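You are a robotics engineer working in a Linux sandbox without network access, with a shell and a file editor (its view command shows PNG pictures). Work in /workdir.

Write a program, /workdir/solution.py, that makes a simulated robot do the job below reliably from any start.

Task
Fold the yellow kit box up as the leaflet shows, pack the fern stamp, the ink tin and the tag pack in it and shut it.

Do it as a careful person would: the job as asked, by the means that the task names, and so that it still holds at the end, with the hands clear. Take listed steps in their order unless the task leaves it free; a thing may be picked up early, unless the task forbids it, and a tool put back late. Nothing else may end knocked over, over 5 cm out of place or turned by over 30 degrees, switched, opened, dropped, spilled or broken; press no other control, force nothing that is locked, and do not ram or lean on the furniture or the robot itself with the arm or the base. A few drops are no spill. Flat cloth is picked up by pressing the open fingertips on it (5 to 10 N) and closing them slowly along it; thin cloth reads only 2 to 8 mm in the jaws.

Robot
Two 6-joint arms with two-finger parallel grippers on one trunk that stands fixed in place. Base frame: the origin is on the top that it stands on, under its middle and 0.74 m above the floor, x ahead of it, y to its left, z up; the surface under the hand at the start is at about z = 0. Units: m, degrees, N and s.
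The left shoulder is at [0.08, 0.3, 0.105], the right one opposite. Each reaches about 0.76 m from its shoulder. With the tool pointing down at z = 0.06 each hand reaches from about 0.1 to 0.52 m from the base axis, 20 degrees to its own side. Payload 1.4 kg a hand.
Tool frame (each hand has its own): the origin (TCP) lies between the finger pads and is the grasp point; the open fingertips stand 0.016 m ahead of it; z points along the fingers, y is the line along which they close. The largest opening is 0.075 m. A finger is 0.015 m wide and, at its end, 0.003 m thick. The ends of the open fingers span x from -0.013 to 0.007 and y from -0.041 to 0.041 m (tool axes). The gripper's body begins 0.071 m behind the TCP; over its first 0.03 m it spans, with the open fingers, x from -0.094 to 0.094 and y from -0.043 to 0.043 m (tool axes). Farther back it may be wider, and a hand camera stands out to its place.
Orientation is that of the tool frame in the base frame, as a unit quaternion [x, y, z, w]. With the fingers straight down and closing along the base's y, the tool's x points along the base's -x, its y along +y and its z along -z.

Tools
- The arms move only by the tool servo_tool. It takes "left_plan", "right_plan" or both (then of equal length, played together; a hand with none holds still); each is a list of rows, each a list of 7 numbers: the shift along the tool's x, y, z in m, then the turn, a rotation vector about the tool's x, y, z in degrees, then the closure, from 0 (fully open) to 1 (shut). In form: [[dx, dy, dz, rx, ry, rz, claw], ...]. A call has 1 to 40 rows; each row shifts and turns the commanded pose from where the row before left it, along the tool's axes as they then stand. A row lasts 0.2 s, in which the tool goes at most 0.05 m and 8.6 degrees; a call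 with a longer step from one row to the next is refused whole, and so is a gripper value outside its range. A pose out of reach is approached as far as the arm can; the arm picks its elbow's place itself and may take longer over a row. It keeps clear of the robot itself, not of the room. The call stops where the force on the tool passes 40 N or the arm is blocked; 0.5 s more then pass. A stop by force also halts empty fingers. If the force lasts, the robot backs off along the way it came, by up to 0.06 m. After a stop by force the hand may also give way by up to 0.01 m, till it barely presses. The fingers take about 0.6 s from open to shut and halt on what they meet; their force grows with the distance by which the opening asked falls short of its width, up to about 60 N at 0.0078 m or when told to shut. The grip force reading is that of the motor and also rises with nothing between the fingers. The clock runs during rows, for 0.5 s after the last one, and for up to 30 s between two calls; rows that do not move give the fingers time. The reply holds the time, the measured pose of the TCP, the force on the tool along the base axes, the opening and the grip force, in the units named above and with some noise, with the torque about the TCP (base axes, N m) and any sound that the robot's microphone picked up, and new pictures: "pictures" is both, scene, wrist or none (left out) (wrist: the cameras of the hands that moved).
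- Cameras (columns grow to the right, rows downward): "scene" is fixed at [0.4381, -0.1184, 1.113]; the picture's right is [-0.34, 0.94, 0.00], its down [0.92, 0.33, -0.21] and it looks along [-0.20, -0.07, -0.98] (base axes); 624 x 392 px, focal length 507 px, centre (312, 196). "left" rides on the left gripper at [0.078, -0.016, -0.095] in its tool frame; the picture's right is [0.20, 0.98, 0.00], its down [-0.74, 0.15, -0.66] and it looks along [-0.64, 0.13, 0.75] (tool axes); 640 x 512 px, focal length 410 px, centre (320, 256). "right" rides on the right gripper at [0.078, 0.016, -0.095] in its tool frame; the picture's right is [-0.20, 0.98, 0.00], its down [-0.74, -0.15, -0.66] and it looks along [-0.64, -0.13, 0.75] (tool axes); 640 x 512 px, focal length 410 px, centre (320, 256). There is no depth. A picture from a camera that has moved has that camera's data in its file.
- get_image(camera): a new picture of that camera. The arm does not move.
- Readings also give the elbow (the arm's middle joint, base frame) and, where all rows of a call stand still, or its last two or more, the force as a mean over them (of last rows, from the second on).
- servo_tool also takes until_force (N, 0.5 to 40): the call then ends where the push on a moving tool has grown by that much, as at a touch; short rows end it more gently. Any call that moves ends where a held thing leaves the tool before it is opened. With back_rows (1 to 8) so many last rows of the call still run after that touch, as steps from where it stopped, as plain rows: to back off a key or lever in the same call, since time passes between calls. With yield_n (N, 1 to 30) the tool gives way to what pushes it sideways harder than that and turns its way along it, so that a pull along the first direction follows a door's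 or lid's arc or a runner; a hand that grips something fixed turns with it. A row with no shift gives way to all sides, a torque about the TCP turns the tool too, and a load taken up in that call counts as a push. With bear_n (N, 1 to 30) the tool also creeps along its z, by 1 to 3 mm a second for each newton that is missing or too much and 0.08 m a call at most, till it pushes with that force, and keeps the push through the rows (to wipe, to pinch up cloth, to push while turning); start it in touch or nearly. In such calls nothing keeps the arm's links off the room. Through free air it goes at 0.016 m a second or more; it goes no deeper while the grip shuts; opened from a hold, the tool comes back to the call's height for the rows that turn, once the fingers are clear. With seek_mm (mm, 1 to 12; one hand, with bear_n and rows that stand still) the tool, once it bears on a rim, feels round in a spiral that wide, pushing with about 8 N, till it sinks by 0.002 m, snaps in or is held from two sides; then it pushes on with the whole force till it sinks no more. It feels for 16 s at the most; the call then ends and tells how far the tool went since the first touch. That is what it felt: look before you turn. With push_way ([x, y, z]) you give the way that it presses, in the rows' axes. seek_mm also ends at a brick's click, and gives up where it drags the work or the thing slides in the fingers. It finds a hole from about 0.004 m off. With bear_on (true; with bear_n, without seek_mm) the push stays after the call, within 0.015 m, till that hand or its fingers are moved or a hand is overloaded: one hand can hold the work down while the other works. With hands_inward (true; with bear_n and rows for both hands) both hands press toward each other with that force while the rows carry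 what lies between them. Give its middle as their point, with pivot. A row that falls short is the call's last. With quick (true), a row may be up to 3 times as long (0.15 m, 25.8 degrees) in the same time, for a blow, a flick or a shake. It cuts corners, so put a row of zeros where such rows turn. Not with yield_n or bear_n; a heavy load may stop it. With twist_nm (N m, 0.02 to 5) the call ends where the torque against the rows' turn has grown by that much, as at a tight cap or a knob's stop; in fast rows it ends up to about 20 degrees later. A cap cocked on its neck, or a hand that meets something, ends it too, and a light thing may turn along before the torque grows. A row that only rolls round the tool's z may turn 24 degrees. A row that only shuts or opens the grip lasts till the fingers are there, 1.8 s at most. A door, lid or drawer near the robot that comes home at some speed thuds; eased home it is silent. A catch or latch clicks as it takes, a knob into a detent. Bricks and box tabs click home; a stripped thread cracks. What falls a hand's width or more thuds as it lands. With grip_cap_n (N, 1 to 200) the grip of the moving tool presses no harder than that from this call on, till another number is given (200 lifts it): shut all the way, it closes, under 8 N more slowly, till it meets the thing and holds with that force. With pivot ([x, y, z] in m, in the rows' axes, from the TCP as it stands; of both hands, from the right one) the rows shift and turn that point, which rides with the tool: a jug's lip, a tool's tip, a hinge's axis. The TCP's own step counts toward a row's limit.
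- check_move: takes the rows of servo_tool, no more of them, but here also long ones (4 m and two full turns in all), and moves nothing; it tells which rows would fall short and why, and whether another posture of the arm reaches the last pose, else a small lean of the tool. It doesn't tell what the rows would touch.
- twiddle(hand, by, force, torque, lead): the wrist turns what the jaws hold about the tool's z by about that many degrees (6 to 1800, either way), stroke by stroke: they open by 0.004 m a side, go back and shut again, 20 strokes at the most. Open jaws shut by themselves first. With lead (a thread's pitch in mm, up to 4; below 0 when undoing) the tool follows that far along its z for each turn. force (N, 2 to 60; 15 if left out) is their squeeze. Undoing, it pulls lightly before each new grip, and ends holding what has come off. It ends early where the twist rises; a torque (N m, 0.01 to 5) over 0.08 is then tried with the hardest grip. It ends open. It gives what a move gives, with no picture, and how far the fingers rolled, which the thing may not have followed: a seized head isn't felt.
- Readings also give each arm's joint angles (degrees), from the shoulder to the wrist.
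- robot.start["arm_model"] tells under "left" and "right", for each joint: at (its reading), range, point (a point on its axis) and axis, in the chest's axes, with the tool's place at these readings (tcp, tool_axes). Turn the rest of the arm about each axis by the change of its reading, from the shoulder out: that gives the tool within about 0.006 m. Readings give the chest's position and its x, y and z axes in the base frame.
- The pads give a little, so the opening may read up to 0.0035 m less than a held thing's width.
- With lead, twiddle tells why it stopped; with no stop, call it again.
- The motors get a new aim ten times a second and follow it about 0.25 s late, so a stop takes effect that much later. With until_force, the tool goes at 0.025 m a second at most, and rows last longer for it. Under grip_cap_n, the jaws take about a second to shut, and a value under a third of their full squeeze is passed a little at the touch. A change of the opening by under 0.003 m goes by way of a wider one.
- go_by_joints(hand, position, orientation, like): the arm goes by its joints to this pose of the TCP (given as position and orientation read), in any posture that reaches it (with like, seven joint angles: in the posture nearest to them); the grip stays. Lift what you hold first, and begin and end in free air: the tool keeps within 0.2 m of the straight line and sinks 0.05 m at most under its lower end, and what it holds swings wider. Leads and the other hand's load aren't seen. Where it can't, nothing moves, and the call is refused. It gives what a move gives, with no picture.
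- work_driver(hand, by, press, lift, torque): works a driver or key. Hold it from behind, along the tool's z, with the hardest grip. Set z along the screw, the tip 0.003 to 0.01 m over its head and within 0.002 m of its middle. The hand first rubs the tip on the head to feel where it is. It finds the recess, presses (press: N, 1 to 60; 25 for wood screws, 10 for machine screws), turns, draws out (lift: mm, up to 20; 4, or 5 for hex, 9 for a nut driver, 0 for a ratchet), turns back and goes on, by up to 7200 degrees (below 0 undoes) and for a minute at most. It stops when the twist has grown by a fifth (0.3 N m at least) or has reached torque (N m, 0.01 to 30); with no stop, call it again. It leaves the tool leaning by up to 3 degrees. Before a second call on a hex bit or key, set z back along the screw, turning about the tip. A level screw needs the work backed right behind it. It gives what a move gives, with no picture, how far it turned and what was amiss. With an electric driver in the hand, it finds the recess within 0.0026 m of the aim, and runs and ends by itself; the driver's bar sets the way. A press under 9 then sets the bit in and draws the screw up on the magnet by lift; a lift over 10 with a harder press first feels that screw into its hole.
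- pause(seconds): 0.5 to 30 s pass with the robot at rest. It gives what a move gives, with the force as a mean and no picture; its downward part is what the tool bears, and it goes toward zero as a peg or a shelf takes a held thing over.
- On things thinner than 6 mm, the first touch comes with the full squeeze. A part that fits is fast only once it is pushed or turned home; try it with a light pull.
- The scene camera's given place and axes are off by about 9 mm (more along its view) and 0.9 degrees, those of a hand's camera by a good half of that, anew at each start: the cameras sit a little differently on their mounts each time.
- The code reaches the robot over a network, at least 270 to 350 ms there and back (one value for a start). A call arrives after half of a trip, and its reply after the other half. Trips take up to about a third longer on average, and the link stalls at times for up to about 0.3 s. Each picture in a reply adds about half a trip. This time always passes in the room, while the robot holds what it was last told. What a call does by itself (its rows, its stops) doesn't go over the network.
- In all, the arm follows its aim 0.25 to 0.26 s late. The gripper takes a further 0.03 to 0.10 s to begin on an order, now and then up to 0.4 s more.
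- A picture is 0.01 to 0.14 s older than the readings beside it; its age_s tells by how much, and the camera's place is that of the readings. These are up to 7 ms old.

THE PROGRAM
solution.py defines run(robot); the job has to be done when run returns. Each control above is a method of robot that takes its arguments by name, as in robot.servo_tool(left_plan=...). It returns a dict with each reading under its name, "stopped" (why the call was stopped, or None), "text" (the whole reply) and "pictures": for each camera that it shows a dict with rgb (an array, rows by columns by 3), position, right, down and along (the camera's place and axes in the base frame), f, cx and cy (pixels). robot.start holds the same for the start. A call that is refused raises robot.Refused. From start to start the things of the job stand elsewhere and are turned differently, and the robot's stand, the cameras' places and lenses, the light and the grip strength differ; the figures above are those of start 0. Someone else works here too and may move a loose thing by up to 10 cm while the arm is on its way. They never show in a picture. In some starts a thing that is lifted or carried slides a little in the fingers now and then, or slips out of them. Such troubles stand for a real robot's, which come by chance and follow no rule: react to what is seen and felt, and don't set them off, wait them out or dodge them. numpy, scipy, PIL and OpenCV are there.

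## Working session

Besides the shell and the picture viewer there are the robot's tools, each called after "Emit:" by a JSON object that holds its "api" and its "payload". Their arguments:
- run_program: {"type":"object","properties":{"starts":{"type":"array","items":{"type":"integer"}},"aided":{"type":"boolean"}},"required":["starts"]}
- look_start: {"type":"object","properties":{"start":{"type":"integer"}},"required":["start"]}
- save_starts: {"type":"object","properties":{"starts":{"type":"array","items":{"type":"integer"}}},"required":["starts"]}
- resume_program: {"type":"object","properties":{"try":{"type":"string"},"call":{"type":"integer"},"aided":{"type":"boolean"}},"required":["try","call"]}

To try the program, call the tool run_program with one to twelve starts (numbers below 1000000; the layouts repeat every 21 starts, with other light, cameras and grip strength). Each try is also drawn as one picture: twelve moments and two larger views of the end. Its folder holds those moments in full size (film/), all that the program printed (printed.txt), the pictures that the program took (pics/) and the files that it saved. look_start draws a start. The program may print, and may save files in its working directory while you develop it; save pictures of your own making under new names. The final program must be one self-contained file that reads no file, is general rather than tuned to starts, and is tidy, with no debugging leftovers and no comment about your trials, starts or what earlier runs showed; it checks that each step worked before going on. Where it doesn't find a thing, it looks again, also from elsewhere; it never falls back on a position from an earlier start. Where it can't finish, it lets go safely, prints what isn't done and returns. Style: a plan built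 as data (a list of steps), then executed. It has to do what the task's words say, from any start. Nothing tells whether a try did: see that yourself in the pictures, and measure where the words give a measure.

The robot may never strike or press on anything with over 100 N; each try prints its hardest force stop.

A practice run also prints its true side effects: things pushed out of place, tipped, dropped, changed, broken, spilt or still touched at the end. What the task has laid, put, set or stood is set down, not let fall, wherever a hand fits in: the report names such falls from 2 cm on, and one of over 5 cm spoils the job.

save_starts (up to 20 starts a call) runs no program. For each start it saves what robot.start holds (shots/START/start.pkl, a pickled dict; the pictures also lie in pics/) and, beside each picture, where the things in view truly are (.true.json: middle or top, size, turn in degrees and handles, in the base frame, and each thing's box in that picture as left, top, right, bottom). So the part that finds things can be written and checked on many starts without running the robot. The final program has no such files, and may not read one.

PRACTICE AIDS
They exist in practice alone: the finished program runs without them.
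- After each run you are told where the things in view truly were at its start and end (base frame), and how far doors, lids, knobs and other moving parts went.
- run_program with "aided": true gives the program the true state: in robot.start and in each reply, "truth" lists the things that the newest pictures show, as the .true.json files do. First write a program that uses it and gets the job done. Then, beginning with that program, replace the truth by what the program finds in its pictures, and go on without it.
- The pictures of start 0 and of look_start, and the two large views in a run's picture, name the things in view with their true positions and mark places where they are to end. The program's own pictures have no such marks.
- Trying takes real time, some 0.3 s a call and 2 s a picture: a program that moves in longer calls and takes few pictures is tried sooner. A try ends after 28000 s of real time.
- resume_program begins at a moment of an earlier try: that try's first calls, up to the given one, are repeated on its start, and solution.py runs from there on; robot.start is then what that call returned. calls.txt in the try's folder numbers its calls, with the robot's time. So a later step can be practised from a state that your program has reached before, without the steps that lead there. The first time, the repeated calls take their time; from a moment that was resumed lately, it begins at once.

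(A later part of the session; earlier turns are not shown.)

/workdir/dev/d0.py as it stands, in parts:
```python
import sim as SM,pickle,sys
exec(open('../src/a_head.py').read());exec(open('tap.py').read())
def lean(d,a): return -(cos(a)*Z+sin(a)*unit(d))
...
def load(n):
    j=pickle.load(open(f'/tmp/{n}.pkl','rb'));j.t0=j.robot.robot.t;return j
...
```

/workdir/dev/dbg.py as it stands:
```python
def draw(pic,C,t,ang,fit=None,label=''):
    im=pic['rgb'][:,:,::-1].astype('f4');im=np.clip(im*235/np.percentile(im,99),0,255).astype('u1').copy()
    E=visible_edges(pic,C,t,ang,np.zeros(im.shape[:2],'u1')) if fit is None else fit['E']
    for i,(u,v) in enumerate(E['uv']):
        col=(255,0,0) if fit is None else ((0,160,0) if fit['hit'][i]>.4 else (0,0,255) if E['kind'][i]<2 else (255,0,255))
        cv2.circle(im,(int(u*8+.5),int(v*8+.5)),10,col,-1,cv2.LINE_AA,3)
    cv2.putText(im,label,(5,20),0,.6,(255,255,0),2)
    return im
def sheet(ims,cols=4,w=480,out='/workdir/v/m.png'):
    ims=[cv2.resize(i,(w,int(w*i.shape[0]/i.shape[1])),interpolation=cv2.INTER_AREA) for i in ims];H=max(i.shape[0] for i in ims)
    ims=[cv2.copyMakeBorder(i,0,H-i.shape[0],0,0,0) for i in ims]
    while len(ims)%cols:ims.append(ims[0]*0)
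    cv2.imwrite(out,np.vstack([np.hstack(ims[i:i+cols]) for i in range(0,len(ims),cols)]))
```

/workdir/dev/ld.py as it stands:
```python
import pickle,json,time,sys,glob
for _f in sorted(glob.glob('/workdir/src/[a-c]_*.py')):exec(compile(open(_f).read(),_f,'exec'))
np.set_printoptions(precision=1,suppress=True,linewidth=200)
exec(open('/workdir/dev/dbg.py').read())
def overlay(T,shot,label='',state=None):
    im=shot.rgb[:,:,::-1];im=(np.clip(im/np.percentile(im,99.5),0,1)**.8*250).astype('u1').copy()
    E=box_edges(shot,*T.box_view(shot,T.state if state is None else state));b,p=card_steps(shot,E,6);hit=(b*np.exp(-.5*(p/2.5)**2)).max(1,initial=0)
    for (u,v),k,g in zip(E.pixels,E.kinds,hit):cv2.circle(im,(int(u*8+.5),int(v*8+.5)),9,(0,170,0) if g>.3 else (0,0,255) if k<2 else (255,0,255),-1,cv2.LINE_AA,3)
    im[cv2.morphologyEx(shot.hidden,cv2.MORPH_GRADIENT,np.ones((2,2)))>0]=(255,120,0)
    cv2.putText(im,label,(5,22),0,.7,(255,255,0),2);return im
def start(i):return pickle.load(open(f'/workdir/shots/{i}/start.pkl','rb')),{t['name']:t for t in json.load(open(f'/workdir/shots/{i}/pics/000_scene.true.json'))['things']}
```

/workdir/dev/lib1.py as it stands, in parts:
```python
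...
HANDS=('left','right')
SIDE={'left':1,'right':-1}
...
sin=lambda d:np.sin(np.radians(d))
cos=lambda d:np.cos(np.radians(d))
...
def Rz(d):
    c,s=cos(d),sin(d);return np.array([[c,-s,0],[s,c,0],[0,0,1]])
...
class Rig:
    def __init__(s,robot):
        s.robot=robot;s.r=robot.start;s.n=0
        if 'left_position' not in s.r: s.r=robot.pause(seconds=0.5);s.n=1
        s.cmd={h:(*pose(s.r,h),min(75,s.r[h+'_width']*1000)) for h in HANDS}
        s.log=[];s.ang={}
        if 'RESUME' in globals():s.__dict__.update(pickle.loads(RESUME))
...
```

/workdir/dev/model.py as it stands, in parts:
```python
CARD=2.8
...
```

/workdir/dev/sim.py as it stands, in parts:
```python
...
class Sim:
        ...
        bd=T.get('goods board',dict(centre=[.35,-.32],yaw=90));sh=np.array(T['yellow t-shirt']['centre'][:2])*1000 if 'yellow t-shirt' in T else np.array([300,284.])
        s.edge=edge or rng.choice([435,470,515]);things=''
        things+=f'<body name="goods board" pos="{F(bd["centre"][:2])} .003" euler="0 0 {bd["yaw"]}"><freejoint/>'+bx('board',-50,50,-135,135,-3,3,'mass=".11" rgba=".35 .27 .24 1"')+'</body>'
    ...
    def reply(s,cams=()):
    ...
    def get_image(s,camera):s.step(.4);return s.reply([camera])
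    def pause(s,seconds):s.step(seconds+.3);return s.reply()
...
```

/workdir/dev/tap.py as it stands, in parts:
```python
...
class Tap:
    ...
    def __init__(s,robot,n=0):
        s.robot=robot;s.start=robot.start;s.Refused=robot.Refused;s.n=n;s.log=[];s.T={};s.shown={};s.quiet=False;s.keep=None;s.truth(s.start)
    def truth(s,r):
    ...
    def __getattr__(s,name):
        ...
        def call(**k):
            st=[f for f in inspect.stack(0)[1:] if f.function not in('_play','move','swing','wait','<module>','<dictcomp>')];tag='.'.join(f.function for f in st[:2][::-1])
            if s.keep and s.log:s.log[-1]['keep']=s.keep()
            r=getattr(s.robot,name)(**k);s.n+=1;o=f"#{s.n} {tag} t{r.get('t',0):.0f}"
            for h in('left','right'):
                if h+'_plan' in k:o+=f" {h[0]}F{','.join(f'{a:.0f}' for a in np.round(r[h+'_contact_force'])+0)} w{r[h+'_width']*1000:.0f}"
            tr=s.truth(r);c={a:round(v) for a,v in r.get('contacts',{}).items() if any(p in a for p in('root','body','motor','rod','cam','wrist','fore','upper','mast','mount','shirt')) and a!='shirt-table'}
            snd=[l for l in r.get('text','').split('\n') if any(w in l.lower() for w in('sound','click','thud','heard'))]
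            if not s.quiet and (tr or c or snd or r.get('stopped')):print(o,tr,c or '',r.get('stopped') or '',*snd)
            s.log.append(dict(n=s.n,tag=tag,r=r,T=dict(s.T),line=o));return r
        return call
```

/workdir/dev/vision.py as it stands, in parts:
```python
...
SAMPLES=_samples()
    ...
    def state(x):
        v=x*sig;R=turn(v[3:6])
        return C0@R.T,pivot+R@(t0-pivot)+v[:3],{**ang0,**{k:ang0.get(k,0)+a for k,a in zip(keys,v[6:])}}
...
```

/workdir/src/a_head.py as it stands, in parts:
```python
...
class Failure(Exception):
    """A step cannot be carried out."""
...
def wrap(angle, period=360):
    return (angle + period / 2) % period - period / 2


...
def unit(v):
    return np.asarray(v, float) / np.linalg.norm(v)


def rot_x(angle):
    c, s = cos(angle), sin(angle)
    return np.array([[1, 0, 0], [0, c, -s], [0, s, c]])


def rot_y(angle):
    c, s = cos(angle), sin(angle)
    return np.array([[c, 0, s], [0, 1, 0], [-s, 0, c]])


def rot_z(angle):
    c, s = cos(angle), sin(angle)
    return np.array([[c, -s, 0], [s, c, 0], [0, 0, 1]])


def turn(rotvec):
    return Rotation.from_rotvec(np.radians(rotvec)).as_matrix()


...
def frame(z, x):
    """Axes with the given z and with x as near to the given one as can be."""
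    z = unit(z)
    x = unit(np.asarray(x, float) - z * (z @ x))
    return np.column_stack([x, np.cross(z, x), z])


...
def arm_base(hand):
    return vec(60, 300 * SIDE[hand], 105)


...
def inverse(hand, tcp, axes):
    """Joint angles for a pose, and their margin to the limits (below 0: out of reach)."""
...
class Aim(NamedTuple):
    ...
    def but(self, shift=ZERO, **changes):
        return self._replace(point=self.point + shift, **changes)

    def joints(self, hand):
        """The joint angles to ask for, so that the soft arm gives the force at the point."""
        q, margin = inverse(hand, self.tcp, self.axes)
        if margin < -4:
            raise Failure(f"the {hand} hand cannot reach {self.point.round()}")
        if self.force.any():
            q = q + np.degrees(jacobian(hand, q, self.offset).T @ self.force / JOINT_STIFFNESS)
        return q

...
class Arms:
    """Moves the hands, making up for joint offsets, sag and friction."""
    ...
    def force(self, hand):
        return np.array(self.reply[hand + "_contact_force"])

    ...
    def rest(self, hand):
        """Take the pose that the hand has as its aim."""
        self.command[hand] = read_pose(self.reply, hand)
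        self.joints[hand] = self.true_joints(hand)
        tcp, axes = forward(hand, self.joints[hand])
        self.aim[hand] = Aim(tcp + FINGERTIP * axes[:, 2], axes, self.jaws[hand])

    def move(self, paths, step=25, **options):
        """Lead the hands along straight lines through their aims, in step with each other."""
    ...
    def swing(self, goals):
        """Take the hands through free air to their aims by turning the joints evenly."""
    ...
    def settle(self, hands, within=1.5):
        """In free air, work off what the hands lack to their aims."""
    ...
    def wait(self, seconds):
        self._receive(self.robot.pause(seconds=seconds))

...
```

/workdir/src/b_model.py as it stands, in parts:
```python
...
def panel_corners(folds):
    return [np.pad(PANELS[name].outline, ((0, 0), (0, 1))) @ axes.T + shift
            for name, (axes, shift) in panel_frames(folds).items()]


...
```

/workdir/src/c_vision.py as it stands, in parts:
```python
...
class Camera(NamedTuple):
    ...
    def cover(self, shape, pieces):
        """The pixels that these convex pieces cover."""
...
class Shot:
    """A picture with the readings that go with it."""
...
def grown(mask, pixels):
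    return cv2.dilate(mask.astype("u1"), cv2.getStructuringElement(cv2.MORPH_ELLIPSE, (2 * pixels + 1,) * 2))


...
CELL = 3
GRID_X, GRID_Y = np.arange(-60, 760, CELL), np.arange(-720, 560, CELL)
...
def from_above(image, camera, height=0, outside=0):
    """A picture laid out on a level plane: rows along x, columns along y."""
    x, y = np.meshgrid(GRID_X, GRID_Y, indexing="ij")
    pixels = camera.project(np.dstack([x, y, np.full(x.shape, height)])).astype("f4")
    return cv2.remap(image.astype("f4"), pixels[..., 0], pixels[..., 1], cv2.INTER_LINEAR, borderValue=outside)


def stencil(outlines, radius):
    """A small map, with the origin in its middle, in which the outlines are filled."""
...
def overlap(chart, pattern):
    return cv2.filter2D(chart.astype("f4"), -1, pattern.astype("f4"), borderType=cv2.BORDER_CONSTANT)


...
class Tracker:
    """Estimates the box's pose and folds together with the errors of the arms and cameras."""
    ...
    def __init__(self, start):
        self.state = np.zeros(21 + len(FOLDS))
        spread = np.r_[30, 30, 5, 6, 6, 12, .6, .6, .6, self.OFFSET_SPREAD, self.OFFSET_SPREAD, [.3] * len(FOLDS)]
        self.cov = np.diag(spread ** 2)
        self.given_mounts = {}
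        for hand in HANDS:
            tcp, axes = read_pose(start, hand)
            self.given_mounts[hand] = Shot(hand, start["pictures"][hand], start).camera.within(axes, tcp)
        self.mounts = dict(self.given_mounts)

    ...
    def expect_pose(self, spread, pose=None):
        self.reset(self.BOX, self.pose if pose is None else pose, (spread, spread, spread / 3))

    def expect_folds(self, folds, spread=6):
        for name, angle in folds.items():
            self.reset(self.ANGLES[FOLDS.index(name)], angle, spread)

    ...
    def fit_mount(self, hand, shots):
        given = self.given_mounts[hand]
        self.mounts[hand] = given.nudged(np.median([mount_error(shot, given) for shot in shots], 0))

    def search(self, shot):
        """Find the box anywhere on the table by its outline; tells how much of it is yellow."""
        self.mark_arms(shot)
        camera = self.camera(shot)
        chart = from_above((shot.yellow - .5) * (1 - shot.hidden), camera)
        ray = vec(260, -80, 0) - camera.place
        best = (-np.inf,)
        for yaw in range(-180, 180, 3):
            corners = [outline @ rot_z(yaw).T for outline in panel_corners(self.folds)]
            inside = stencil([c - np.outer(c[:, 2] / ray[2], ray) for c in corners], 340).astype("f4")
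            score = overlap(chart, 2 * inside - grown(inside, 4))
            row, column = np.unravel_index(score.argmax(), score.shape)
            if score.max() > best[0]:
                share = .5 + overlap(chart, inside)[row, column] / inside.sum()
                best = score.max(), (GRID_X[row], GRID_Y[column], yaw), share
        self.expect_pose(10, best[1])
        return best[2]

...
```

View /workdir/v/m.png

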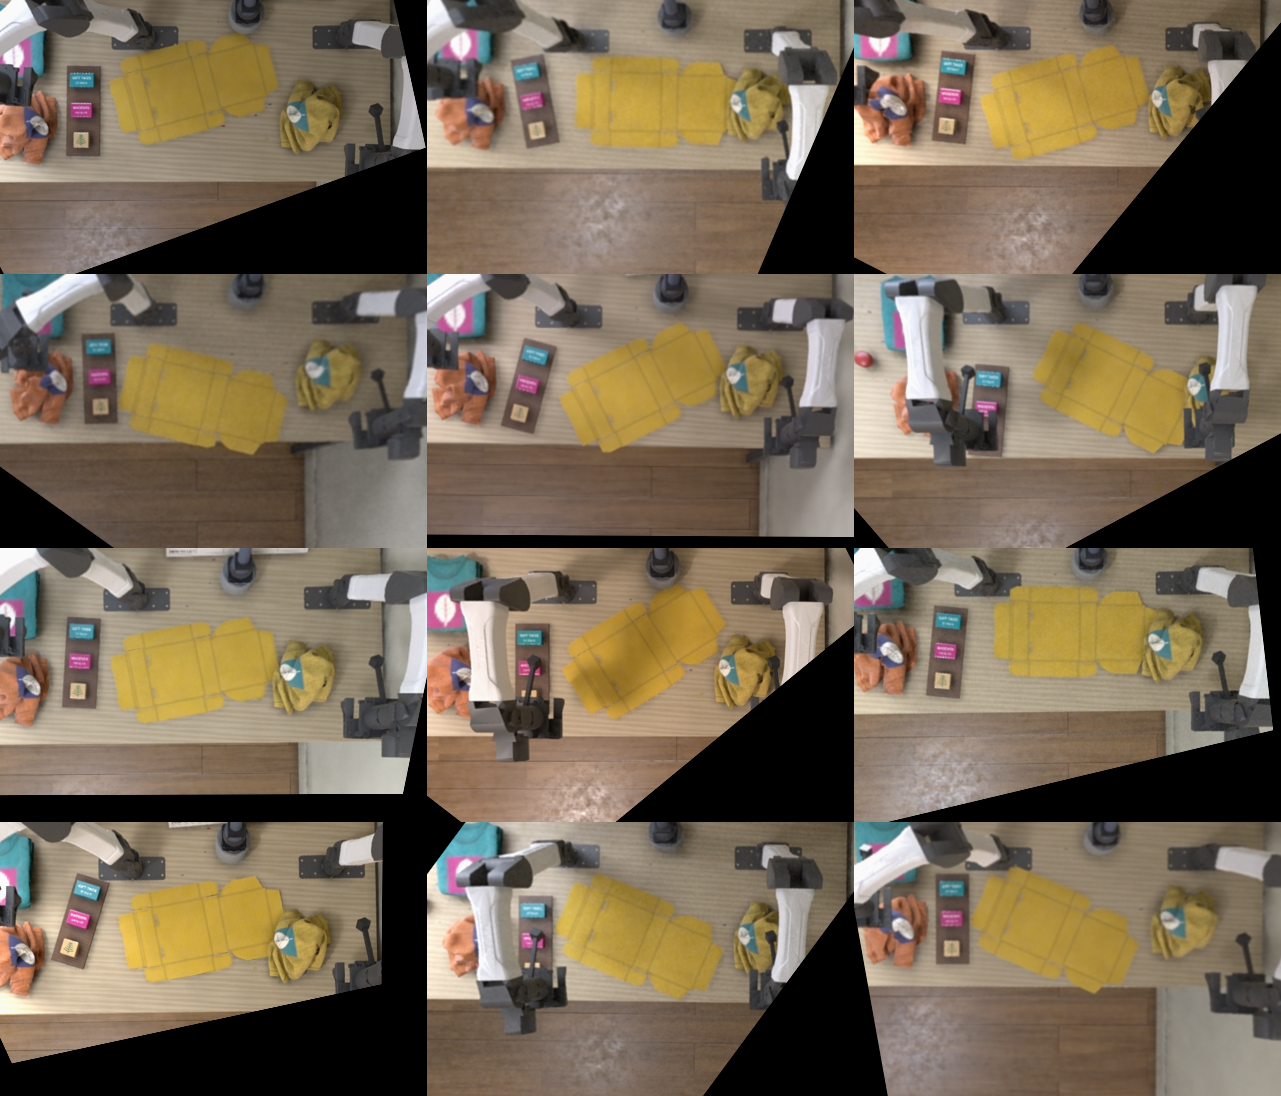

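```bash
cd /workdir/src; sed -i 's/self.expect_pose(10, best\[1\])/self.expect_pose(30, best[1])/' c_vision.py; cat > d_job.py <<'E'

# ---------------------------------------------------------------- the job

def lean(toward, angle):
    """The way the fingers point when the hand's top leans so far toward a level direction."""
    return -cos(angle) * Z - sin(angle) * unit(toward)


def sweep(name, angles):
    return [{name: angle} for angle in angles]


class Job:
    """The robot, and what it knows about the box."""

    WATCH = {"left": ((-70, 170, 150), -40), "right": ((-100, -140, 150), 25)}   # place and heading

    def __init__(self, robot):
        self.robot = robot
        self.arms = Arms(robot)
        self.tracker = Tracker(robot.start)
        self.obstacles = None
        self.lane = -100            # the y at which the box has room on both sides

    @property
    def folds(self):
        return self.tracker.folds

    @property
    def axes(self):
        return rot_z(self.tracker.pose[2])

    def point(self, local):
        return vec(*self.tracker.pose[:2], 0) + self.axes @ local

    def aim(self, point, pointing, camera_side, opening=0, finger=ZERO, force=ZERO, squeeze=False):
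        """An aim told in the box frame; finger picks the fingertip that lies that way."""
        axes = frame(pointing, camera_side)
        return Aim(self.point(point), self.axes @ axes, opening, np.sign(axes[:, 1] @ finger),
                   self.axes @ force, squeeze)

    def shoot(self, name):
        return Shot(name, self.robot.get_image(camera=name)["pictures"][name], self.arms.reply)

    def learn(self, shots, doubts=(), reach=50):
        seen = self.tracker.update(shots, doubts, reach) > .5
        self.arms.offsets = {hand: self.tracker.state[where] for hand, where in Tracker.OFFSETS.items()}
        return seen

    def glance(self, *hands):
        """Take the box's place anew from hands that are about to work on it."""
        before = self.tracker.pose.copy()
        self.tracker.expect_pose(5)
        if not self.learn([self.shoot(hand) for hand in hands]) \
                or np.linalg.norm(self.tracker.pose - before) > 20:
            raise Failure("the box is not where it was")

    def watch(self, hand, centre=None):
        """The aim from which a hand overlooks the work."""
        if centre is None:
            centre = vec(max(self.tracker.pose[0], 270), self.tracker.pose[1], 0)
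        place, heading = self.WATCH[hand]
        back = -rot_z(heading)[:, 0]
        return Aim(np.clip(centre, (240, -160, 0), (350, -20, 0)) + place, frame(lean(back, 12), back))

    def stand_back(self, hands=HANDS):
        self.arms.swing({hand: self.watch(hand) for hand in hands})

    def inspect(self, expected=None, doubts=()):
        """Step back and measure the box with all three cameras; search for it if need be."""
        self.stand_back()
        self.arms.wait(.5)
        shots = [self.shoot(name) for name in ("scene", *HANDS)]
        self.tracker.expect_folds(expected or {})
        self.tracker.expect_pose(12)
        if not self.learn(shots, doubts):
            self.tracker.search(shots[0])
            if not self.learn(shots, doubts):
                raise Failure("the box cannot be made out")

    def let_go(self):
        """Take the pressure off, open the hands and lift them clear."""
        arms = self.arms
        for hand in HANDS:
            arms.rest(hand)
        arms.move({hand: [arms.aim[hand].but(opening=min(OPEN, arms.opening(hand) + 16))] * 3 for hand in HANDS})
        for hand in sorted(HANDS, key=lambda hand: -arms.aim[hand].point[2]):
            aim = arms.aim[hand]
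            out = aim.but(-aim.axes[:, 2] * np.clip(100 - aim.point[2], 0, 60))
            home = unit((arm_base(hand) - out.point) * (1, 1, 0))
            up = out.but(Z * max(0, 150 - out.point[2]), axes=frame(lean(home, 25), aim.axes[:, 0]))
            arms.move({hand: [goal for goal in (out, up) if inverse(hand, goal.tcp, goal.axes)[1] > -4] or aim})


# ---------------------------------------------------------------- finding and placing the blank

WORK_X, WORK_YAW = 280, -90         # the box is folded with its lid away from the robot
TABLE_X = 425                       # the table reaches at least this far


def obstacle_map(job, shot):
    """What stands on the table besides the blank, and which of it is yellow too."""
    camera = job.tracker.camera(shot)
    x, y = np.meshgrid(GRID_X, GRID_Y, indexing="ij")
    blank = grown(camera.cover(shot.light.shape, [
        outline @ job.axes.T + job.point(ZERO) for outline in panel_corners(job.folds)]), 3)
    free_view = from_above(shot.hidden | blank, camera, outside=1) == 0
    colour = np.log(from_above(shot.rgb, camera) + 5)
    colour -= np.median(colour[free_view & (np.abs(x - 240) < 170) & (np.abs(y + 80) < 220)], 0)
    tint = np.ptp(colour, axis=2)
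    yellow = free_view & (from_above(shot.yellow, camera) > .5) & (x < TABLE_X + 40)
    things = free_view & ((tint > .3) | (colour.mean(2) < -.65)) & (x < TABLE_X)
    things, yellow = (cv2.morphologyEx(m.astype("u1"), cv2.MORPH_OPEN, np.ones((4, 4))) > 0 for m in (things, yellow))
    stand = (np.hypot(x, y) < 55) | ((x < 98) & (np.abs(y) > 198))
    return things | yellow | stand


def find_blank(job, attempt):
    """Find the blank from above, then learn the errors of the arms and cameras on it."""
    arms, tracker = job.arms, job.tracker
    job.let_go()
    aside = {"left": (330, 330 + 30 * attempt, 200), "right": (170 - 40 * attempt, -620, 200)}
    for hand, place in aside.items():
        back = (arm_base(hand) - place) * (1, 1, 0)
        aside[hand] = Aim(vec(*place), frame(lean(back, 25), back), OPEN)
    arms.move({hand: arms.aim[hand].but(50 * Z) for hand in HANDS})
    arms.swing(aside)
    scene = job.shoot("scene")
    if tracker.search(scene) < .7 or not job.learn([scene], reach=24):
        raise Failure("the flat box is not to be seen")
    for hand in HANDS:
        shots = []
        for target, height, swivel in ((-40, 130, 0), (60, 90, -30), (10, 70, 35)):
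            centre = job.point((target + 60 * SIDE[hand]) * Y)
            back = unit((arm_base(hand) - centre) * (1, 1, 0))
            camera_side = rot_z(swivel * SIDE[hand]) @ back
            view = Aim(centre + 40 * camera_side + height * Z, frame(lean(back, 20), camera_side), OPEN)
            if not shots:
                arms.swing({hand: view.but(50 * Z)})
            arms.move({hand: [view] * 3})
            shots.append(job.shoot(hand))
        tracker.fit_mount(hand, shots)
        if not job.learn(shots, reach=110):
            raise Failure(f"the {hand} hand's camera does not make out the box")
        arms.move({hand: view.but(80 * Z)})
        job.stand_back([hand])
    job.obstacles = obstacle_map(job, scene)
    blocked = job.obstacles[(GRID_X > 150) & (GRID_X < TABLE_X)].sum(0) > 3
    job.lane = np.clip(GRID_Y[blocked & (GRID_Y > 30)].min(initial=400) - 235, -115, -80)


def route(job, goal, grip):
    """Poses that take the blank to a goal with the least rubbing on what stands about."""
    start = job.tracker.pose
    angle = wrap(goal[2] - start[2])
    yaws = start[2] + angle * np.r_[0, 0, np.linspace(0, 1, int(abs(angle) / 7) + 2), 1, 1]
    xs, ys = GRID_X[::2], GRID_Y[::2]
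    steps = np.arange(-8, 9)
    cost = (xs[:, None] - start[0]) ** 2. + (ys - start[1]) ** 2.
    costs = []
    for yaw in yaws:
        for axis in (0, 1):
            cost = np.min([np.roll(cost, k, axis) + .25 * k * k for k in steps], 0)
        outline = stencil([corners @ rot_z(yaw).T for corners in panel_corners(job.folds)], 360)
        rubbing = overlap(job.obstacles, .5 * grown(outline, 2) + .05 * grown(outline, 8))[::2, ::2]
        beyond = xs + (rot_z(yaw) @ grip)[0] - (TABLE_X - 55)
        cost = cost + rubbing + 20 * np.maximum(beyond, 0)[:, None]
        costs.append(cost)
    poses = [vec(*goal[:2], yaws[-1])]
    for yaw, cost in zip(yaws[::-1], costs[::-1]):
        away = ((xs[:, None] - poses[0][0]) ** 2 + (ys - poses[0][1]) ** 2) / (2 * CELL) ** 2
        row, column = np.unravel_index((cost + .25 * away).argmin(), cost.shape)
        poses.insert(0, vec(xs[row], ys[column], yaw))
    poses = np.array([start] + poses)
    poses[1:-1] = (poses[:-2] + 2 * poses[1:-1] + poses[2:]) / 4
    return poses


def slide(job, poses, grip, spread):
    """Press two fingertips on the card and slide it through the poses."""
    arms, press = job.arms, 9
    paths = {}
    for hand in HANDS:
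        spot = grip + rot_z(-np.mean(poses[[0, -1], 2])) @ Y * spread * SIDE[hand]
        points = np.array([vec(x, y, CARD) + rot_z(yaw) @ spot for x, y, yaw in poses])
        axes = frame(lean((-1, SIDE[hand], 0), 20), -X)
        ways = np.gradient(points, axis=0)
        drags = .42 * ways / (np.linalg.norm(ways, axis=1)[:, None] + .3)
        paths[hand] = [Aim(points[0], axes), Aim(points[0], axes, force=-press * Z)] + [
            Aim(point, axes, force=press * (drag - Z)) for point, drag in zip(points, drags)]
    arms.swing({hand: path[0].but(90 * Z) for hand, path in paths.items()})
    arms.move({hand: path[0].but(25 * Z) for hand, path in paths.items()})
    arms.settle(HANDS, 3)
    job.glance(*HANDS)
    arms.move(paths, step=12)
    arms.move({hand: [path[-1].but(force=-press * Z), path[-1].but(8 * Z, force=ZERO),
                      path[-1].but(90 * Z, force=ZERO)] for hand, path in paths.items()})
    job.tracker.expect_pose(12, poses[-1])
    job.inspect()


def lies_at(job, x, within):
    pose = job.tracker.pose
    return np.abs(pose[:2] - (x, job.lane)).max() < within and abs(wrap(pose[2] - WORK_YAW)) < within / 3


def turn_blank(job, attempt):
    """Slide the blank on toward its place, by as much of the turn as the hands can make."""
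    grip = 30 * Y
    poses = route(job, (WORK_X, job.lane, WORK_YAW), grip)
    angles = np.abs(poses[:, 2] - poses[0, 2])
    stage = angles[-1] / np.ceil(angles[-1] / 50 + 1e-6)
    slide(job, poses[angles <= stage + 3], grip, 90)

E
cat > e_fold.py <<'E'

# ---------------------------------------------------------------- folding

def pry(job, crease, out, depth, camera_side, rock=32):
    """Raise a flat panel's edge: pinch from its parent to beyond the edge, and rock the hand."""
    arms, hand, inset = job.arms, "right", 20
    span = depth + inset + 7

    def level(height, press=0, opening=span, squeeze=False):
        middle = vec(*crease, CARD / 2 + height) + out * (span / 2 - inset)
        return job.aim(middle, lean(out, 2.5), camera_side, opening, force=-press * Z, squeeze=squeeze)

    def rocked(angle, press, opening, height=0, squeeze=False):
        heel = vec(*crease, CARD + height) + out * ((span - pinched) / 2 - inset)
        return job.aim(heel, lean(-out, angle), camera_side, opening, -out, -press * Z, squeeze)

    arms.swing({hand: level(60)})
    job.glance(hand)
    arms.move({hand: level(12)})
    arms.settle([hand])
    arms.move({hand: [level(0), level(0, 20)]}, step=10)
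    arms.move({hand: [level(0, 20, span - 12, True)] * 6}, grip_cap_n=6)
    pinched = max(arms.opening(hand), depth + 6)
    arms.move({hand: [rocked(angle, 20, pinched, squeeze=True) for angle in np.linspace(4, rock, 5)]}, step=8)
    arms.wait(2)
    arms.move({hand: rocked(14, 16, pinched, squeeze=True)}, step=10)
    loose = min(OPEN, pinched + 8)
    arms.move({hand: [rocked(14, 16, loose)] * 3 + [rocked(14, 0, loose, 6), rocked(14, 0, loose, 35),
                                                    rocked(0, 0, loose, 70)]}, step=20)


def fold_pair(job, crease_x, y, depth, angle, push):
    """Bring two opposite panels up and over with one closed hand each, and hold them to set."""
    arms = job.arms

    def both(*waypoints):
        def on_arc(sign, swing, radius=depth - 14, height=0, force=0):
            normal = vec(-sign * sin(swing), 0, cos(swing))
            point = vec(sign * (crease_x + radius * cos(swing)), y, CARD / 2 + radius * sin(swing) + height)
            return job.aim(point - 4 * normal * min(1, swing / 60), lean(sign * X, 28), -Y, force=force * normal)
        return {hand: [on_arc(SIGN[hand], **waypoint) for waypoint in waypoints] for hand in HANDS}

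    arms.swing({hand: path[0] for hand, path in both(dict(swing=0, radius=depth + 10, height=65)).items()})
    job.glance(*HANDS)
    arms.move(both(dict(swing=0, radius=depth + 10, height=7)))
    arms.settle(HANDS)
    arms.move(both(dict(swing=0, radius=depth + 6, height=2), dict(swing=0, radius=depth - 8, height=2),
                   *(dict(swing=a, force=push * a / angle) for a in np.linspace(15, angle, 9))), step=8)
    arms.wait(5)
    arms.move(both(*(dict(swing=a, force=push * max(0, a - 90) / (angle - 90)) for a in np.linspace(angle, 55, 5)),
                   dict(swing=55, radius=depth + 45)), step=14)


def hold_down(job, hand, spot, pointing, camera_side, opening, press=16):
    """Pin the base to the table; gives the way by which the hand is to leave."""
    def above(height, force=0):
        return job.aim((*spot, CARD + height), pointing, camera_side, opening, force=-force * Z)

    job.arms.swing({hand: above(90)})
    job.glance(hand)
    job.arms.move({hand: above(12)})
    job.arms.settle([hand], 2.5)
    job.arms.move({hand: [above(0), above(0, press)]}, step=12)
    return {hand: [above(0), above(20), above(90)]}


def raise_front_edge(job, attempt):
    pry(job, (0, INNER_Y), -Y, INNER_DEPTH, X)
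    job.inspect({"inner wall": 9}, [sweep("inner wall", range(0, 30, 2))])


def raise_side_edge(job, attempt, side):
    pry(job, (SIGN[side] * SIDE_X, 0), SIGN[side] * X, SIDE_DEPTH, -Y)
    job.inspect({side + " side": 18}, [sweep(side + " side", range(0, 45, 3))])


def fold_sides(job, attempt):
    fold_pair(job, SIDE_X, 0, SIDE_DEPTH, 137, 6.5 + 1.5 * attempt)
    names = [side + " side" for side in SIGN]
    job.inspect(dict.fromkeys(names, 78), [sweep(name, range(0, 100, 4)) for name in names])


def fold_ear(job, side, end, angle):
    """Lead an ear round with the inner finger, then squeeze it against its side wall to set."""
    arms, sign = job.arms, SIGN[side]
    wall = rot_y(sign * (90 - job.folds[side + " side"]))

    def on_arc(swing, height=29, push=0, opening=None):
        normal = vec(-sign * cos(swing), -end * sin(swing), 0)
        point = vec(-sign * 33 * sin(swing), end * (EAR_Y + 33 * cos(swing)), height) \
            - normal * np.interp(swing, (0, 60, 110, 150), (6, 11, 11, 6))
        opening = opening or np.interp(swing, (60, 105), (OPEN, 2 - sign * point[0]))
        return job.aim(wall @ point + sign * SIDE_X * X, wall @ lean(-Y, 15), -Y, opening, -sign * X,
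                       push * wall @ normal)

    arms.swing({side: on_arc(-15, 75)})
    job.glance(side)
    arms.move({side: on_arc(-15)}, grip_cap_n=30)
    arms.settle([side])
    arms.move({side: [on_arc(a, push=np.interp(a, (0, 80, 130), (0, 1, 0))) for a in np.linspace(0, angle, 11)]},
              step=12)
    arms.wait(4)
    arms.move({side: [on_arc(125, opening=55), on_arc(100, opening=65), on_arc(80, opening=OPEN),
                      on_arc(80, 75, opening=OPEN)]}, step=18)


def fold_ears(job, attempt, side):
    sign = SIGN[side]
    ears = {f"{side} {name} ear": end for name, end in (("front", -1), ("back", 1))
            if job.folds[f"{side} {name} ear"] < EAR_SET}
    away = hold_down(job, OTHER[side], (-sign * 55, 0), lean(-sign * X, 20), -sign * X, 60)
    for end in ears.values():
        fold_ear(job, side, end, 163 + 3 * end + 4 * attempt)
    job.stand_back([side])
    job.arms.move(away)
    job.inspect({**dict.fromkeys(ears, 88), side + " side": job.folds[side + " side"]},
                [sweep(name, range(0, 120, 4)) for name in ears])


def at_front(job, y, z, back=30, opening=0, push=(0, 0), finger=Y, squeeze=False):
    """An aim for the right hand in the middle plane of the box, its jaws closing along the box's y."""
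    return job.aim((5, y, z), rot_x(back) @ lean(X, 20), X, opening, finger, vec(0, *push), squeeze)


def hold_for_front(job):
    return hold_down(job, "left", (-35, 32), rot_x(-14) @ lean(-X, 28), -X, 0, 18)


def inspect_front(job, wall, roll):
    job.inspect({"front wall": wall, "inner wall": roll},
                [[{"front wall": a, "inner wall": b} for a in range(0, 91, 10) for b in range(0, 91, 10)]])


def raise_front_wall(job, attempt):
    """Lift the front strip by its edge, then push the wall itself upright."""
    arms, hand = job.arms, "right"
    away = hold_for_front(job)
    arms.swing({hand: at_front(job, -190, 70)})
    job.glance(hand)
    arms.move({hand: at_front(job, -190, 9)})
    arms.settle([hand])
    arc = [at_front(job, FRONT_Y + 3 - radius * cos(a), radius * sin(a) - 10, push=(push * sin(a), push * cos(a)))
           for a, radius, push in ((10, 95, 0), (20, 93, .3), (35, 91, .5), (50, 90, 1), (65, 90, 1.3),
                                   (80, 89, 1.5), (92, 88, 1.6), (99, 86, 1.6))]
    arms.move({hand: [at_front(job, -184, 4)] + arc}, step=10)
    arms.wait(2)
    arms.move({hand: [at_front(job, -110, 72), at_front(job, -140, 50), at_front(job, -135, 22),
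                      at_front(job, -112, 22, push=(1, 0)), at_front(job, -98, 30, 25, push=(2, 1)),
                      at_front(job, -78, 37, 20, push=(4, 0))]}, step=10)
    arms.wait(3)
    arms.move({hand: [at_front(job, -105, 32, 25), at_front(job, -135, 45, 25), at_front(job, -145, 120, 15)]})
    job.stand_back([hand])
    arms.move(away)
    inspect_front(job, 50, 19)


def roll_over(job, attempt):
    """Push the inner wall over the ears with the far finger, and pinch it home."""
    arms, hand = job.arms, "right"

    def astride(height, opening, back=0, squeeze=False):
        return at_front(job, -78, height, back, opening, (0, -3), -Y, squeeze)

    away = hold_for_front(job)
    arms.swing({hand: at_front(job, -140, 120, 15, 60)})
    job.glance(hand)
    arms.move({hand: at_front(job, -135, 68, 25, 60)}, grip_cap_n=25)
    arms.settle([hand])
    arms.move({hand: [at_front(job, -85, 68, 25, 60, (1.5, 0)), at_front(job, -55, 68, 25, 60, (2, -1)),
                      at_front(job, -40, 57, 25, 56, (1.5, -2)), astride(37, 43, 20), astride(34, 38)]}, step=8)
    arms.heard = ""
    arms.move({hand: [astride(27, 31), astride(20, 22), astride(15, 15)]}, step=4)
    arms.move({hand: [astride(12, 9.5, squeeze=True)] * 4}, step=8)
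    arms.wait(3)
    arms.move({hand: [at_front(job, -58, 12, 0, 31)] * 3 + [at_front(job, -58, 100, 0, 31)]})
    job.stand_back([hand])
    arms.move(away)
    inspect_front(job, 90, 90)

E
cat > z_plan.py <<'E'

# ---------------------------------------------------------------- the plan

EAR_SET = 80


class Step(NamedTuple):
    name: str
    action: object          # action(job, attempt, *arguments)
    done: object            # done(job)
    arguments: tuple = ()
    tries: int = 3


def folded(angle, *names):
    return lambda job: all(job.folds[name] >= angle for name in names)


PLAN = [
    Step("find the flat box", find_blank, lambda job: job.obstacles is not None),
    Step("turn it to face the robot", turn_blank, lambda job: lies_at(job, WORK_X, 12), tries=8),
    Step("raise the front edge", raise_front_edge, folded(5, "inner wall")),
    *(Step(f"raise the {side} edge", raise_side_edge, folded(10, side + " side"), (side,)) for side in SIGN),
    Step("fold the sides up", fold_sides, folded(73, "left side", "right side")),
    *(Step(f"fold the {side} ears in", fold_ears, folded(EAR_SET, side + " front ear", side + " back ear"), (side,))
      for side in SIGN),
    Step("fold the front wall up", raise_front_wall, folded(42, "front wall")),
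    Step("roll the front wall over", roll_over, folded(80, "front wall", "inner wall"), tries=1),
]


def carry_out(job, step):
    for attempt in range(step.tries):
        if step.done(job):
            return True
        try:
            step.action(job, attempt, *step.arguments)
        except (Failure, job.robot.Refused) as failure:
            print(f"{step.name}: {failure}")
            job.let_go()
            job.inspect()
    return step.done(job)


def run(robot):
    job = Job(robot)
    for number, step in enumerate(PLAN):
        if not carry_out(job, step):
            print("Not done:", "; ".join(step.name for step in PLAN[number:]))
            return
E
cd ../dev; cat > devrun.py <<'E'

import traceback,zlib
def _short(n):return {'flap':'LF','left wing':'LLW','right wing':'RLW'}.get(n) or ''.join(w[0] for w in n.split()).upper()
def _snap(job):
    cp=lambda o,*skip:{k:v for k,v in o.__dict__.items() if k not in skip}
    a=cp(job.arms,'robot','reply','heard');a['aim']={h:tuple(v) for h,v in a['aim'].items()};t=cp(job.tracker)
    for k in('mounts','given_mounts'):t[k]={h:tuple(v) for h,v in t[k].items()}
    return zlib.compress(pickle.dumps((cp(job,'robot','arms','tracker'),a,t,job.robot.T)))
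def _restore(blob,robot):
    j,a,t,T=pickle.loads(zlib.decompress(blob));job=Job.__new__(Job);job.__dict__.update(j);job.robot=robot
    job.arms=Arms.__new__(Arms);job.arms.__dict__.update(a,robot=robot,heard='',aim={h:Aim(*v) for h,v in a['aim'].items()})
    job.tracker=Tracker.__new__(Tracker);job.tracker.__dict__.update(t,**{k:{h:Camera(*v) for h,v in t[k].items()} for k in('mounts','given_mounts')})
    if robot:robot.T={**T,**robot.T};robot.shown={k:np.atleast_1d(v) for k,v in robot.T.items()};job.arms.reply=robot.start if 'left_position' in robot.start else robot.pause(seconds=.5)
    return job
_final_run=run;_update=Tracker.update;_carry=carry_out
def run(robot,resume=None,main=None,out='out.txt',quiet=False):
    resume=resume or globals().get('RESUME');main=main or globals().get('MAIN');so=sys.stdout
    if out:sys.stdout=open(out,'w')
    tap=Tap(robot,resume[0] if resume else 0);tap.quiet=quiet;job=_restore(resume[1],tap) if resume else Job(tap);tap.keep=lambda:_snap(job);fits=[]
    def update(s,shots,doubts=(),reach=50):
        f0=s.folds;sd=dict(zip(FOLDS,np.diag(s.cov)[s.ANGLES]**.5));fits.append(dict(n=tap.n,k=len(shots),keep=_snap(job),doubts=doubts,reach=reach))
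        sh=_update(s,shots,doubts,reach);T=dict(tap.T);o=''
        if 'IW' in T and 'WT' in T:T['IW']=(T['IW']+T['WT'])/2
        e=wrap(s.pose-T['box'][[0,1,3]]) if 'box' in T else s.pose
        for n,v in s.folds.items():
            t=T.get(_short(n))
            if sd[n]>3 or (t is not None and abs(t-v)>4):o+=f" {_short(n)}~{v:.0f}"+(f"({t:.0f})" if t is not None and abs(t-v)>2 else '')
        if o or sh<.7 or ('box' in T and np.abs(e).max()>3) or ('box' not in T and len(shots)>2):print(f"   @{tap.n} see{len(shots)} {sh:.2f} {e[0]:.1f},{e[1]:.1f},{e[2]:.1f}{o}")
        return sh
    Tracker.update=update
    def carry(job,step):
        if tap.log:tap.log[-1]['keep']=_snap(job)
        if 'HOOK' in globals():HOOK(job,step)
        print(f'== @{tap.n} {step.name}');return _carry(job,step)
    globals()['carry_out']=carry
    try:(main or steps())(job)
    except Exception:print(traceback.format_exc()[-700:])
    finally:
        if tap.log:tap.log[-1]['keep']=_snap(job)
        print(f'== @{tap.n} end t={job.arms.reply["t"]}')
        if out:pickle.dump(tap.log,open('log.pkl','wb'));pickle.dump(fits,open('fits.pkl','wb'));sys.stdout.close();sys.stdout=so
    return job
def steps(first='',last=None):
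    def main(job):
        a=[first in s.name for s in PLAN].index(True)
        for s in PLAN[a:]:
            if not carry_out(job,s):print('NOT DONE',s.name);return False
            if last and last in s.name:break
        return True
    return main
E
python3 - <<'E'
s=open('tap.py').read()
s=s.replace("            if s.keep and s.log:s.log[-1]['keep']=s.keep()\n","").replace("T=dict(s.T),line=o)","T=dict(s.T),line=o,keep=s.keep and s.keep())")
s=s.replace("tag='.'.join(f.function for f in st[:2][::-1])","tag=st[0].function").replace("'<module>',","'<module>','<listcomp>','shoot',")
open('tap.py','w').write(s)
E
cat > rep.py <<'E'
import os;os.environ['OMP_NUM_THREADS']=os.environ['OPENBLAS_NUM_THREADS']='1'
import sim as SM,glob,pickle,sys
exec(open('/workdir/dev/ld.py').read())
for _f in sorted(glob.glob('/workdir/src/[d-z]_*.py'))+['/workdir/dev/tap.py','/workdir/dev/devrun.py']:exec(compile(open(_f).read(),_f,'exec'))
cv2.setNumThreads(1)
TAG='a'
def HOOK(job,step):
    if TAG:S=job.robot.robot;rows=S.rows;S.rows=[];S.film=[];pickle.dump((S,job.robot.n,_snap(job)),open(f'/tmp/cp_{TAG}_{step.name}.pkl','wb'));S.rows=rows
def fresh(start,last=None,quiet=False,**k):return run(SM.Sim(start,**k),main=steps('',last),out=None,quiet=quiet)
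def again(first,last=None,quiet=False,main=None,tag=None):
    S,n,blob=pickle.load(open(glob.glob(f'/tmp/cp_{tag or TAG}_*{first}*')[0],'rb'));S.start=S.reply();S.t0=S.t
    return run(S,(n,blob),main or steps(first,last),out=None,quiet=quiet)
E
cat > t.py <<'E'
exec(open('rep.py').read())
j=fresh(6,edge=470)
E
time python3 t.py
```

```text
== @0 find the flat box
#1 let_go t1 lF0,0,0 w75 rF-1,0,0 w75  {'LF-shirt': 285} 
#2 let_go t3 rF0,-4,3 w75  {'LF-shirt': 284} 
#3 let_go t5 lF3,1,3 w75  {'LF-shirt': 285} 
#4 find_blank t6 lF-5,2,-5 w75 rF-3,3,-4 w75  {'LF-shirt': 284} 
#5 find_blank t9 lF3,-1,3 w75 rF0,5,-4 w75  {'LF-shirt': 284} 
#6 find_blank t10  {'LF-shirt': 284} 
   @6 see1 0.93 9.3,8.0,0.1 L~-0(-5)
find the flat box: the left hand cannot reach [ 269. -125.  180.]
#7 let_go t11 lF4,-2,3 w75 rF0,5,-4 w75  {'LF-shirt': 284} 
#8 let_go t12 lF0,-1,0 w75  {'LF-shirt': 284} 
#9 let_go t13 rF1,0,0 w75  t-shirt=300,185,0,0,0 {'LF-shirt': 283} 
#10 stand_back t17 lF-1,5,-3 w-0 rF4,-4,3 w-0  {'LF-shirt': 283} 
#11 inspect t18  {'LF-shirt': 278} 
#12 inspect t19  box=282,-188,6,10,2 {'LF-shirt': 278} 
#13 inspect t19  {'LF-shirt': 278} 
#14 inspect t20  {'LF-shirt': 278} 
   @14 see3 0.88 2.3,-8.7,0.2
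#15 let_go t21 lF-1,5,-3 w16 rF4,-3,3 w16  {'LF-shirt': 278} 
#16 let_go t22 lF1,-4,3 w16  {'LF-shirt': 278} 
#17 let_go t24 rF3,-6,4 w16  {'LF-shirt': 277} 
#18 find_blank t25 lF-4,4,-4 w16 rF-1,-5,-5 w16  {'LF-shirt': 277} 
#19 find_blank t29 lF4,-1,3 w75 rF-1,3,-4 w75  t-shirt=299,187,0,0,0 {'LF-shirt': 277} 
#20 find_blank t30  {'LF-shirt': 276} 
   @20 see1 0.93 2.6,-8.7,0.2
find the flat box: the left hand cannot reach [ 264. -140.  180.]
#21 let_go t31 lF4,-1,3 w75 rF1,6,-4 w75  {'LF-shirt': 276} 
#22 let_go t32 lF-3,-2,-4 w75  {'LF-shirt': 276} 
#23 let_go t33 rF2,-4,5 w75  {'LF-shirt': 276} 
#24 stand_back t37 lF-1,5,-4 w-0 rF4,-2,4 w-0  {'LF-shirt': 276} 
#25 inspect t38  {'LF-shirt': 275} 
#26 inspect t39  {'LF-shirt': 275} 
#27 inspect t39  box=282,-187,5,10,2 {'LF-shirt': 275} 
#28 inspect t39  {'LF-shirt': 275} 
   @28 see3 0.89 2.6,-10.6,0.2
#29 let_go t40 lF-1,5,-3 w16 rF3,-2,4 w16  {'LF-shirt': 275} 
#30 let_go t42 rF3,-6,4 w16  {'LF-shirt': 275} 
#31 let_go t44 lF-1,-5,3 w16  t-shirt=299,189,0,0,0 {'LF-shirt': 274} 
#32 find_blank t45 lF-4,3,-3 w16 rF-1,-7,-4 w16  {'LF-shirt': 274} 
#33 find_blank t50 lF4,-1,3 w75 rF0,5,-4 w75  {'LF-shirt': 274} 
#34 find_blank t50  {'LF-shirt': 273} 
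   @34 see1 0.93 2.7,-10.6,0.2
find the flat box: the left hand cannot reach [ 264. -141.  180.]
#35 let_go t51 lF3,-1,4 w75 rF1,5,-5 w75  {'LF-shirt': 273} 
#36 let_go t52 lF-3,-3,-4 w75  {'LF-shirt': 273} 
#37 let_go t54 rF1,-4,4 w75  {'LF-shirt': 273} 
#38 stand_back t58 lF-2,5,-3 w-0 rF3,-4,4 w-0  box=282,-185,5,10,2 t-shirt=299,190,0,0,0 {'LF-shirt': 273} 
#39 inspect t59  {'LF-shirt': 272} 
#40 inspect t60  {'LF-shirt': 272} 
#41 inspect t60  {'LF-shirt': 271} 
#42 inspect t60  {'LF-shirt': 271} 
   @42 see3 0.89 2.6,-11.2,0.2
NOT DONE find the flat box
== @42 end t=59.3
real	0m8.845s
user	0m8.657s
sys	0m0.108s
```

```bash
cd /workdir/dev; python3 - <<'E'
s=open('../src/a_head.py').read()
a=s.index("        q, margin = inverse(hand, self.tcp, self.axes)");b=s.index("        if self.force.any()")
s=s[:a]+'''        aim = self
        hinge = unit(np.cross(Z, arm_base(hand) - self.point))
        for _ in range(10):     # where the wrist falls short, the hand leans toward its shoulder
            q, margin = inverse(hand, aim.tcp, aim.axes)
            if margin > 2:
                break
            aim = aim.but(axes=turn(hinge * min(6, 2.5 - margin)) @ aim.axes)
        else:
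            raise Failure(f"the {hand} hand cannot reach {self.point.round()}")
'''+s[b:]
open('../src/a_head.py','w').write(s)
s=open('sim.py').read()
s=s.replace("        s.edge=edge or","""        b0=box or (*np.array(T['yellow kit box']['centre'][:2])*1000,T['yellow kit box']['yaw']);SP=np.array([(-110,-35),(-40,-80),(90,-80),(115,0),(70,80),(-10,95),(-100,75)])
        pts=np.vstack([v[:,:3] for v in SAMPLES.values()])@Rz(b0[2]).T+[b0[0],b0[1],0]
        while any(cv2.pointPolygonTest((SP+sh).astype('f4'),(p[0],p[1]),True)>-2 for p in pts):sh[1]+=5
        s.edge=edge or""")
open('sim.py','w').write(s)
s=open('tap.py').read()
s=s.replace("            snd=","            c,s.lastc={a:v for a,v in c.items() if v>s.lastc.get(a,0)*1.5+1},c\n            snd=").replace("s.quiet=False;","s.quiet=False;s.lastc={};")
open('tap.py','w').write(s)
s=open('../src/d_job.py').read()
s=s.replace("            arms.move({hand: [goal for goal in (out, up) if inverse(hand, goal.tcp, goal.axes)[1] > -4] or aim})","            arms.move({hand: [out, out.but(Z * max(0, 150 - out.point[2]))]})")
a=s.index("            home = unit(");b=s.index("            arms.move({hand: [out,")
s=s[:a]+s[b:]
s=s.replace("    job.let_go()\n    aside","    aside")
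open('../src/d_job.py','w').write(s)
E
time python3 t.py | head -90
```

```text
== @0 find the flat box
   @3 see1 0.96 8.4,5.8,-0.1
   @10 see3 0.96 4.9,-1.9,-0.0
== @21 turn it to face the robot
#27 slide t50 lF-9,2,10 w-0 rF4,-8,10 w-0  box=306,-181,1,-13,0 t-shirt=300,212,0,0,0  
#38 slide t67 lF-9,1,11 w-0 rF7,-6,9 w-0  box=313,-170,1,-28,0  
#49 slide t84 lF-12,2,11 w-0 rF9,-4,9 w-0  box=320,-160,1,-37,0  
#60 slide t101 lF-10,1,10 w-0 rF10,-3,10 w-0  box=312,-148,1,-48,0  
#71 slide t119 lF8,-2,9 w-0 rF10,-2,11 w-0  box=294,-120,1,-72,0  
#82 slide t136 lF7,-3,10 w-0 rF9,0,8 w-0  box=282,-108,1,-82,0  
#93 slide t152 lF-2,6,10 w-0 rF5,6,8 w-0  box=281,-105,1,-84,0  
#104 slide t169 lF7,-2,9 w-0 rF8,-1,9 w-0  box=278,-104,1,-86,0  
== @110 raise the front edge
#115 pry t184 rF2,-1,22 w71  box=276,-104,1,-86,0  
#116 pry t187 rF-12,-5,16 w48  box=285,-101,1,-87,0 IW=25 WT=11 {'lbody-rfore': 13} 
#117 pry t190  IW=30 WT=7  
#118 pry t191 rF4,4,14 w49  box=282,-101,1,-87,0 IW=18 WT=0  
#119 pry t194 rF3,-1,-2 w75  IW=11  
   @124 see3 0.97 1.5,-1.4,-0.3 IW~7
== @124 raise the left edge
   @126 see1 0.97 1.5,0.1,-0.4 IW~7
#131 pry t210 rF2,0,20 w64  box=282,-97,1,-87,0  
#132 pry t213 rF4,3,17 w59  LS=46  
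#133 pry t215  box=281,-95,1,-88,0  
#134 pry t217 rF-2,-3,12 w62  LS=24  
#135 pry t219 rF-4,-6,-3 w72  LS=20  
   @140 see3 0.94 1.3,-1.5,-0.4 IW~5 LS~19
== @140 raise the right edge
   @142 see1 0.95 1.9,-1.0,-0.4 IW~5
#146 pry t233 rF-1,1,22 w69  box=281,-98,1,-87,0  
#147 pry t236 rF-4,-4,18 w61  box=281,-99,1,-87,0 RS=48  
#148 pry t238  box=281,-101,1,-87,0  
#149 pry t240 rF3,3,16 w65  RS=25  
#150 pry t242 rF1,1,0 w75  RS=22  
   @155 see3 0.94 1.3,-1.6,-0.3 IW~5 RS~20
== @155 fold the sides up
   @158 see2 0.96 0.9,-1.3,-0.0 IW~5
#160 fold_pair t256 lF-3,9,4 w-0 rF1,-6,8 w-0  LBE=-3 LFE=-3 LS=130 RBE=-3 RFE=-2 RS=130  
#161 fold_pair t261  box=283,-102,1,-87,0 LBE=-6 LFE=-7 LS=133 RBE=-6 RFE=-7 RS=133  
#162 fold_pair t264 lF-1,-2,-2 w-0 rF0,2,-2 w-0  box=281,-102,1,-87,0 LBE=0 LFE=0 LS=77 RBE=0 RFE=0 RS=77  
   @167 see3 0.93 0.6,-2.1,-0.3 IW~4(6) LS~77 RS~75(77)
== @167 fold the left ears in
   @169 see1 0.87 1.2,-1.2,-0.3 IW~6
#176 fold_ear t284 lF-5,-4,4 w19  LFE=137 LS=91  
#177 fold_ear t289  LFE=147  
#178 fold_ear t291 lF-2,0,-2 w75  LFE=82 LS=77  
   @180 see1 0.87 0.7,0.4,-0.4 LFE~-0(82)
#182 fold_ear t298 lF9,-2,1 w16  LBE=137 LS=80  
#183 fold_ear t303  LBE=143  
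#184 fold_ear t305 lF-1,-1,-2 w75  LBE=80 LS=77  
   @191 see3 0.89 0.5,-1.7,-0.4 LS~77 LFE~82 LBE~83(80)
== @191 fold the right ears in
#200 fold_ear t329 rF-11,2,3 w19  RFE=145 RS=92  
#201 fold_ear t334  RFE=153 RS=79  
#202 fold_ear t336 rF0,5,-2 w75  RFE=86 RS=77  
   @204 see1 0.83 0.8,-1.0,-0.2 RFE~0(86)
#206 fold_ear t344 rF9,2,2 w16  RBE=136 RS=82  
#207 fold_ear t348  RBE=142  
#208 fold_ear t350 rF-2,1,-3 w75  RBE=80 RS=77  
   @215 see3 0.86 0.5,-1.8,-0.2 RS~77 RFE~86 RBE~81
== @215 fold the front wall up
#224 raise_front_wall t378 rF-4,0,4 w-0  FW=67 IW=38 WT=39  
#225 raise_front_wall t380  IW=36  
#226 raise_front_wall t385 rF-8,-4,-1 w-0  FW=89 IW=18 LFE=90 RFE=90 WT=19  
#228 raise_front_wall t391 rF-2,-3,-4 w-0  FW=49 LFE=82 RFE=86  
   @235 see3 0.76 0.3,-1.2,-0.1 FW~48 IW~24(18)
== @235 roll the front wall over
   @237 see1 0.77 0.6,-0.2,-0.2 IW~23(18)
   @241 see1 0.67 -1.3,-0.4,-0.9
#243 roll_over t418 rF-5,-2,2 w39  FW=89 IW=60 LFE=92 LS=87 RFE=92 RS=87 WT=67  
#244 roll_over t420 rF5,0,8 w18  IW=85 LFE=89 LS=89 RFE=89 RS=89 WT=82  
#245 roll_over t422 rF4,0,11 w9  IW=107 WT=73  
#247 roll_over t428 rF1,-1,-3 w31  FW=51 IW=61 LFE=82 LS=77 RFE=86 RS=77 WT=41  
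   @254 see3 0.87 0.5,-0.8,-0.0 FW~50 IW~51
NOT DONE roll the front wall over
== @254 end t=436.3
real	1m17.010s
user	1m16.818s
sys	0m0.176s
```

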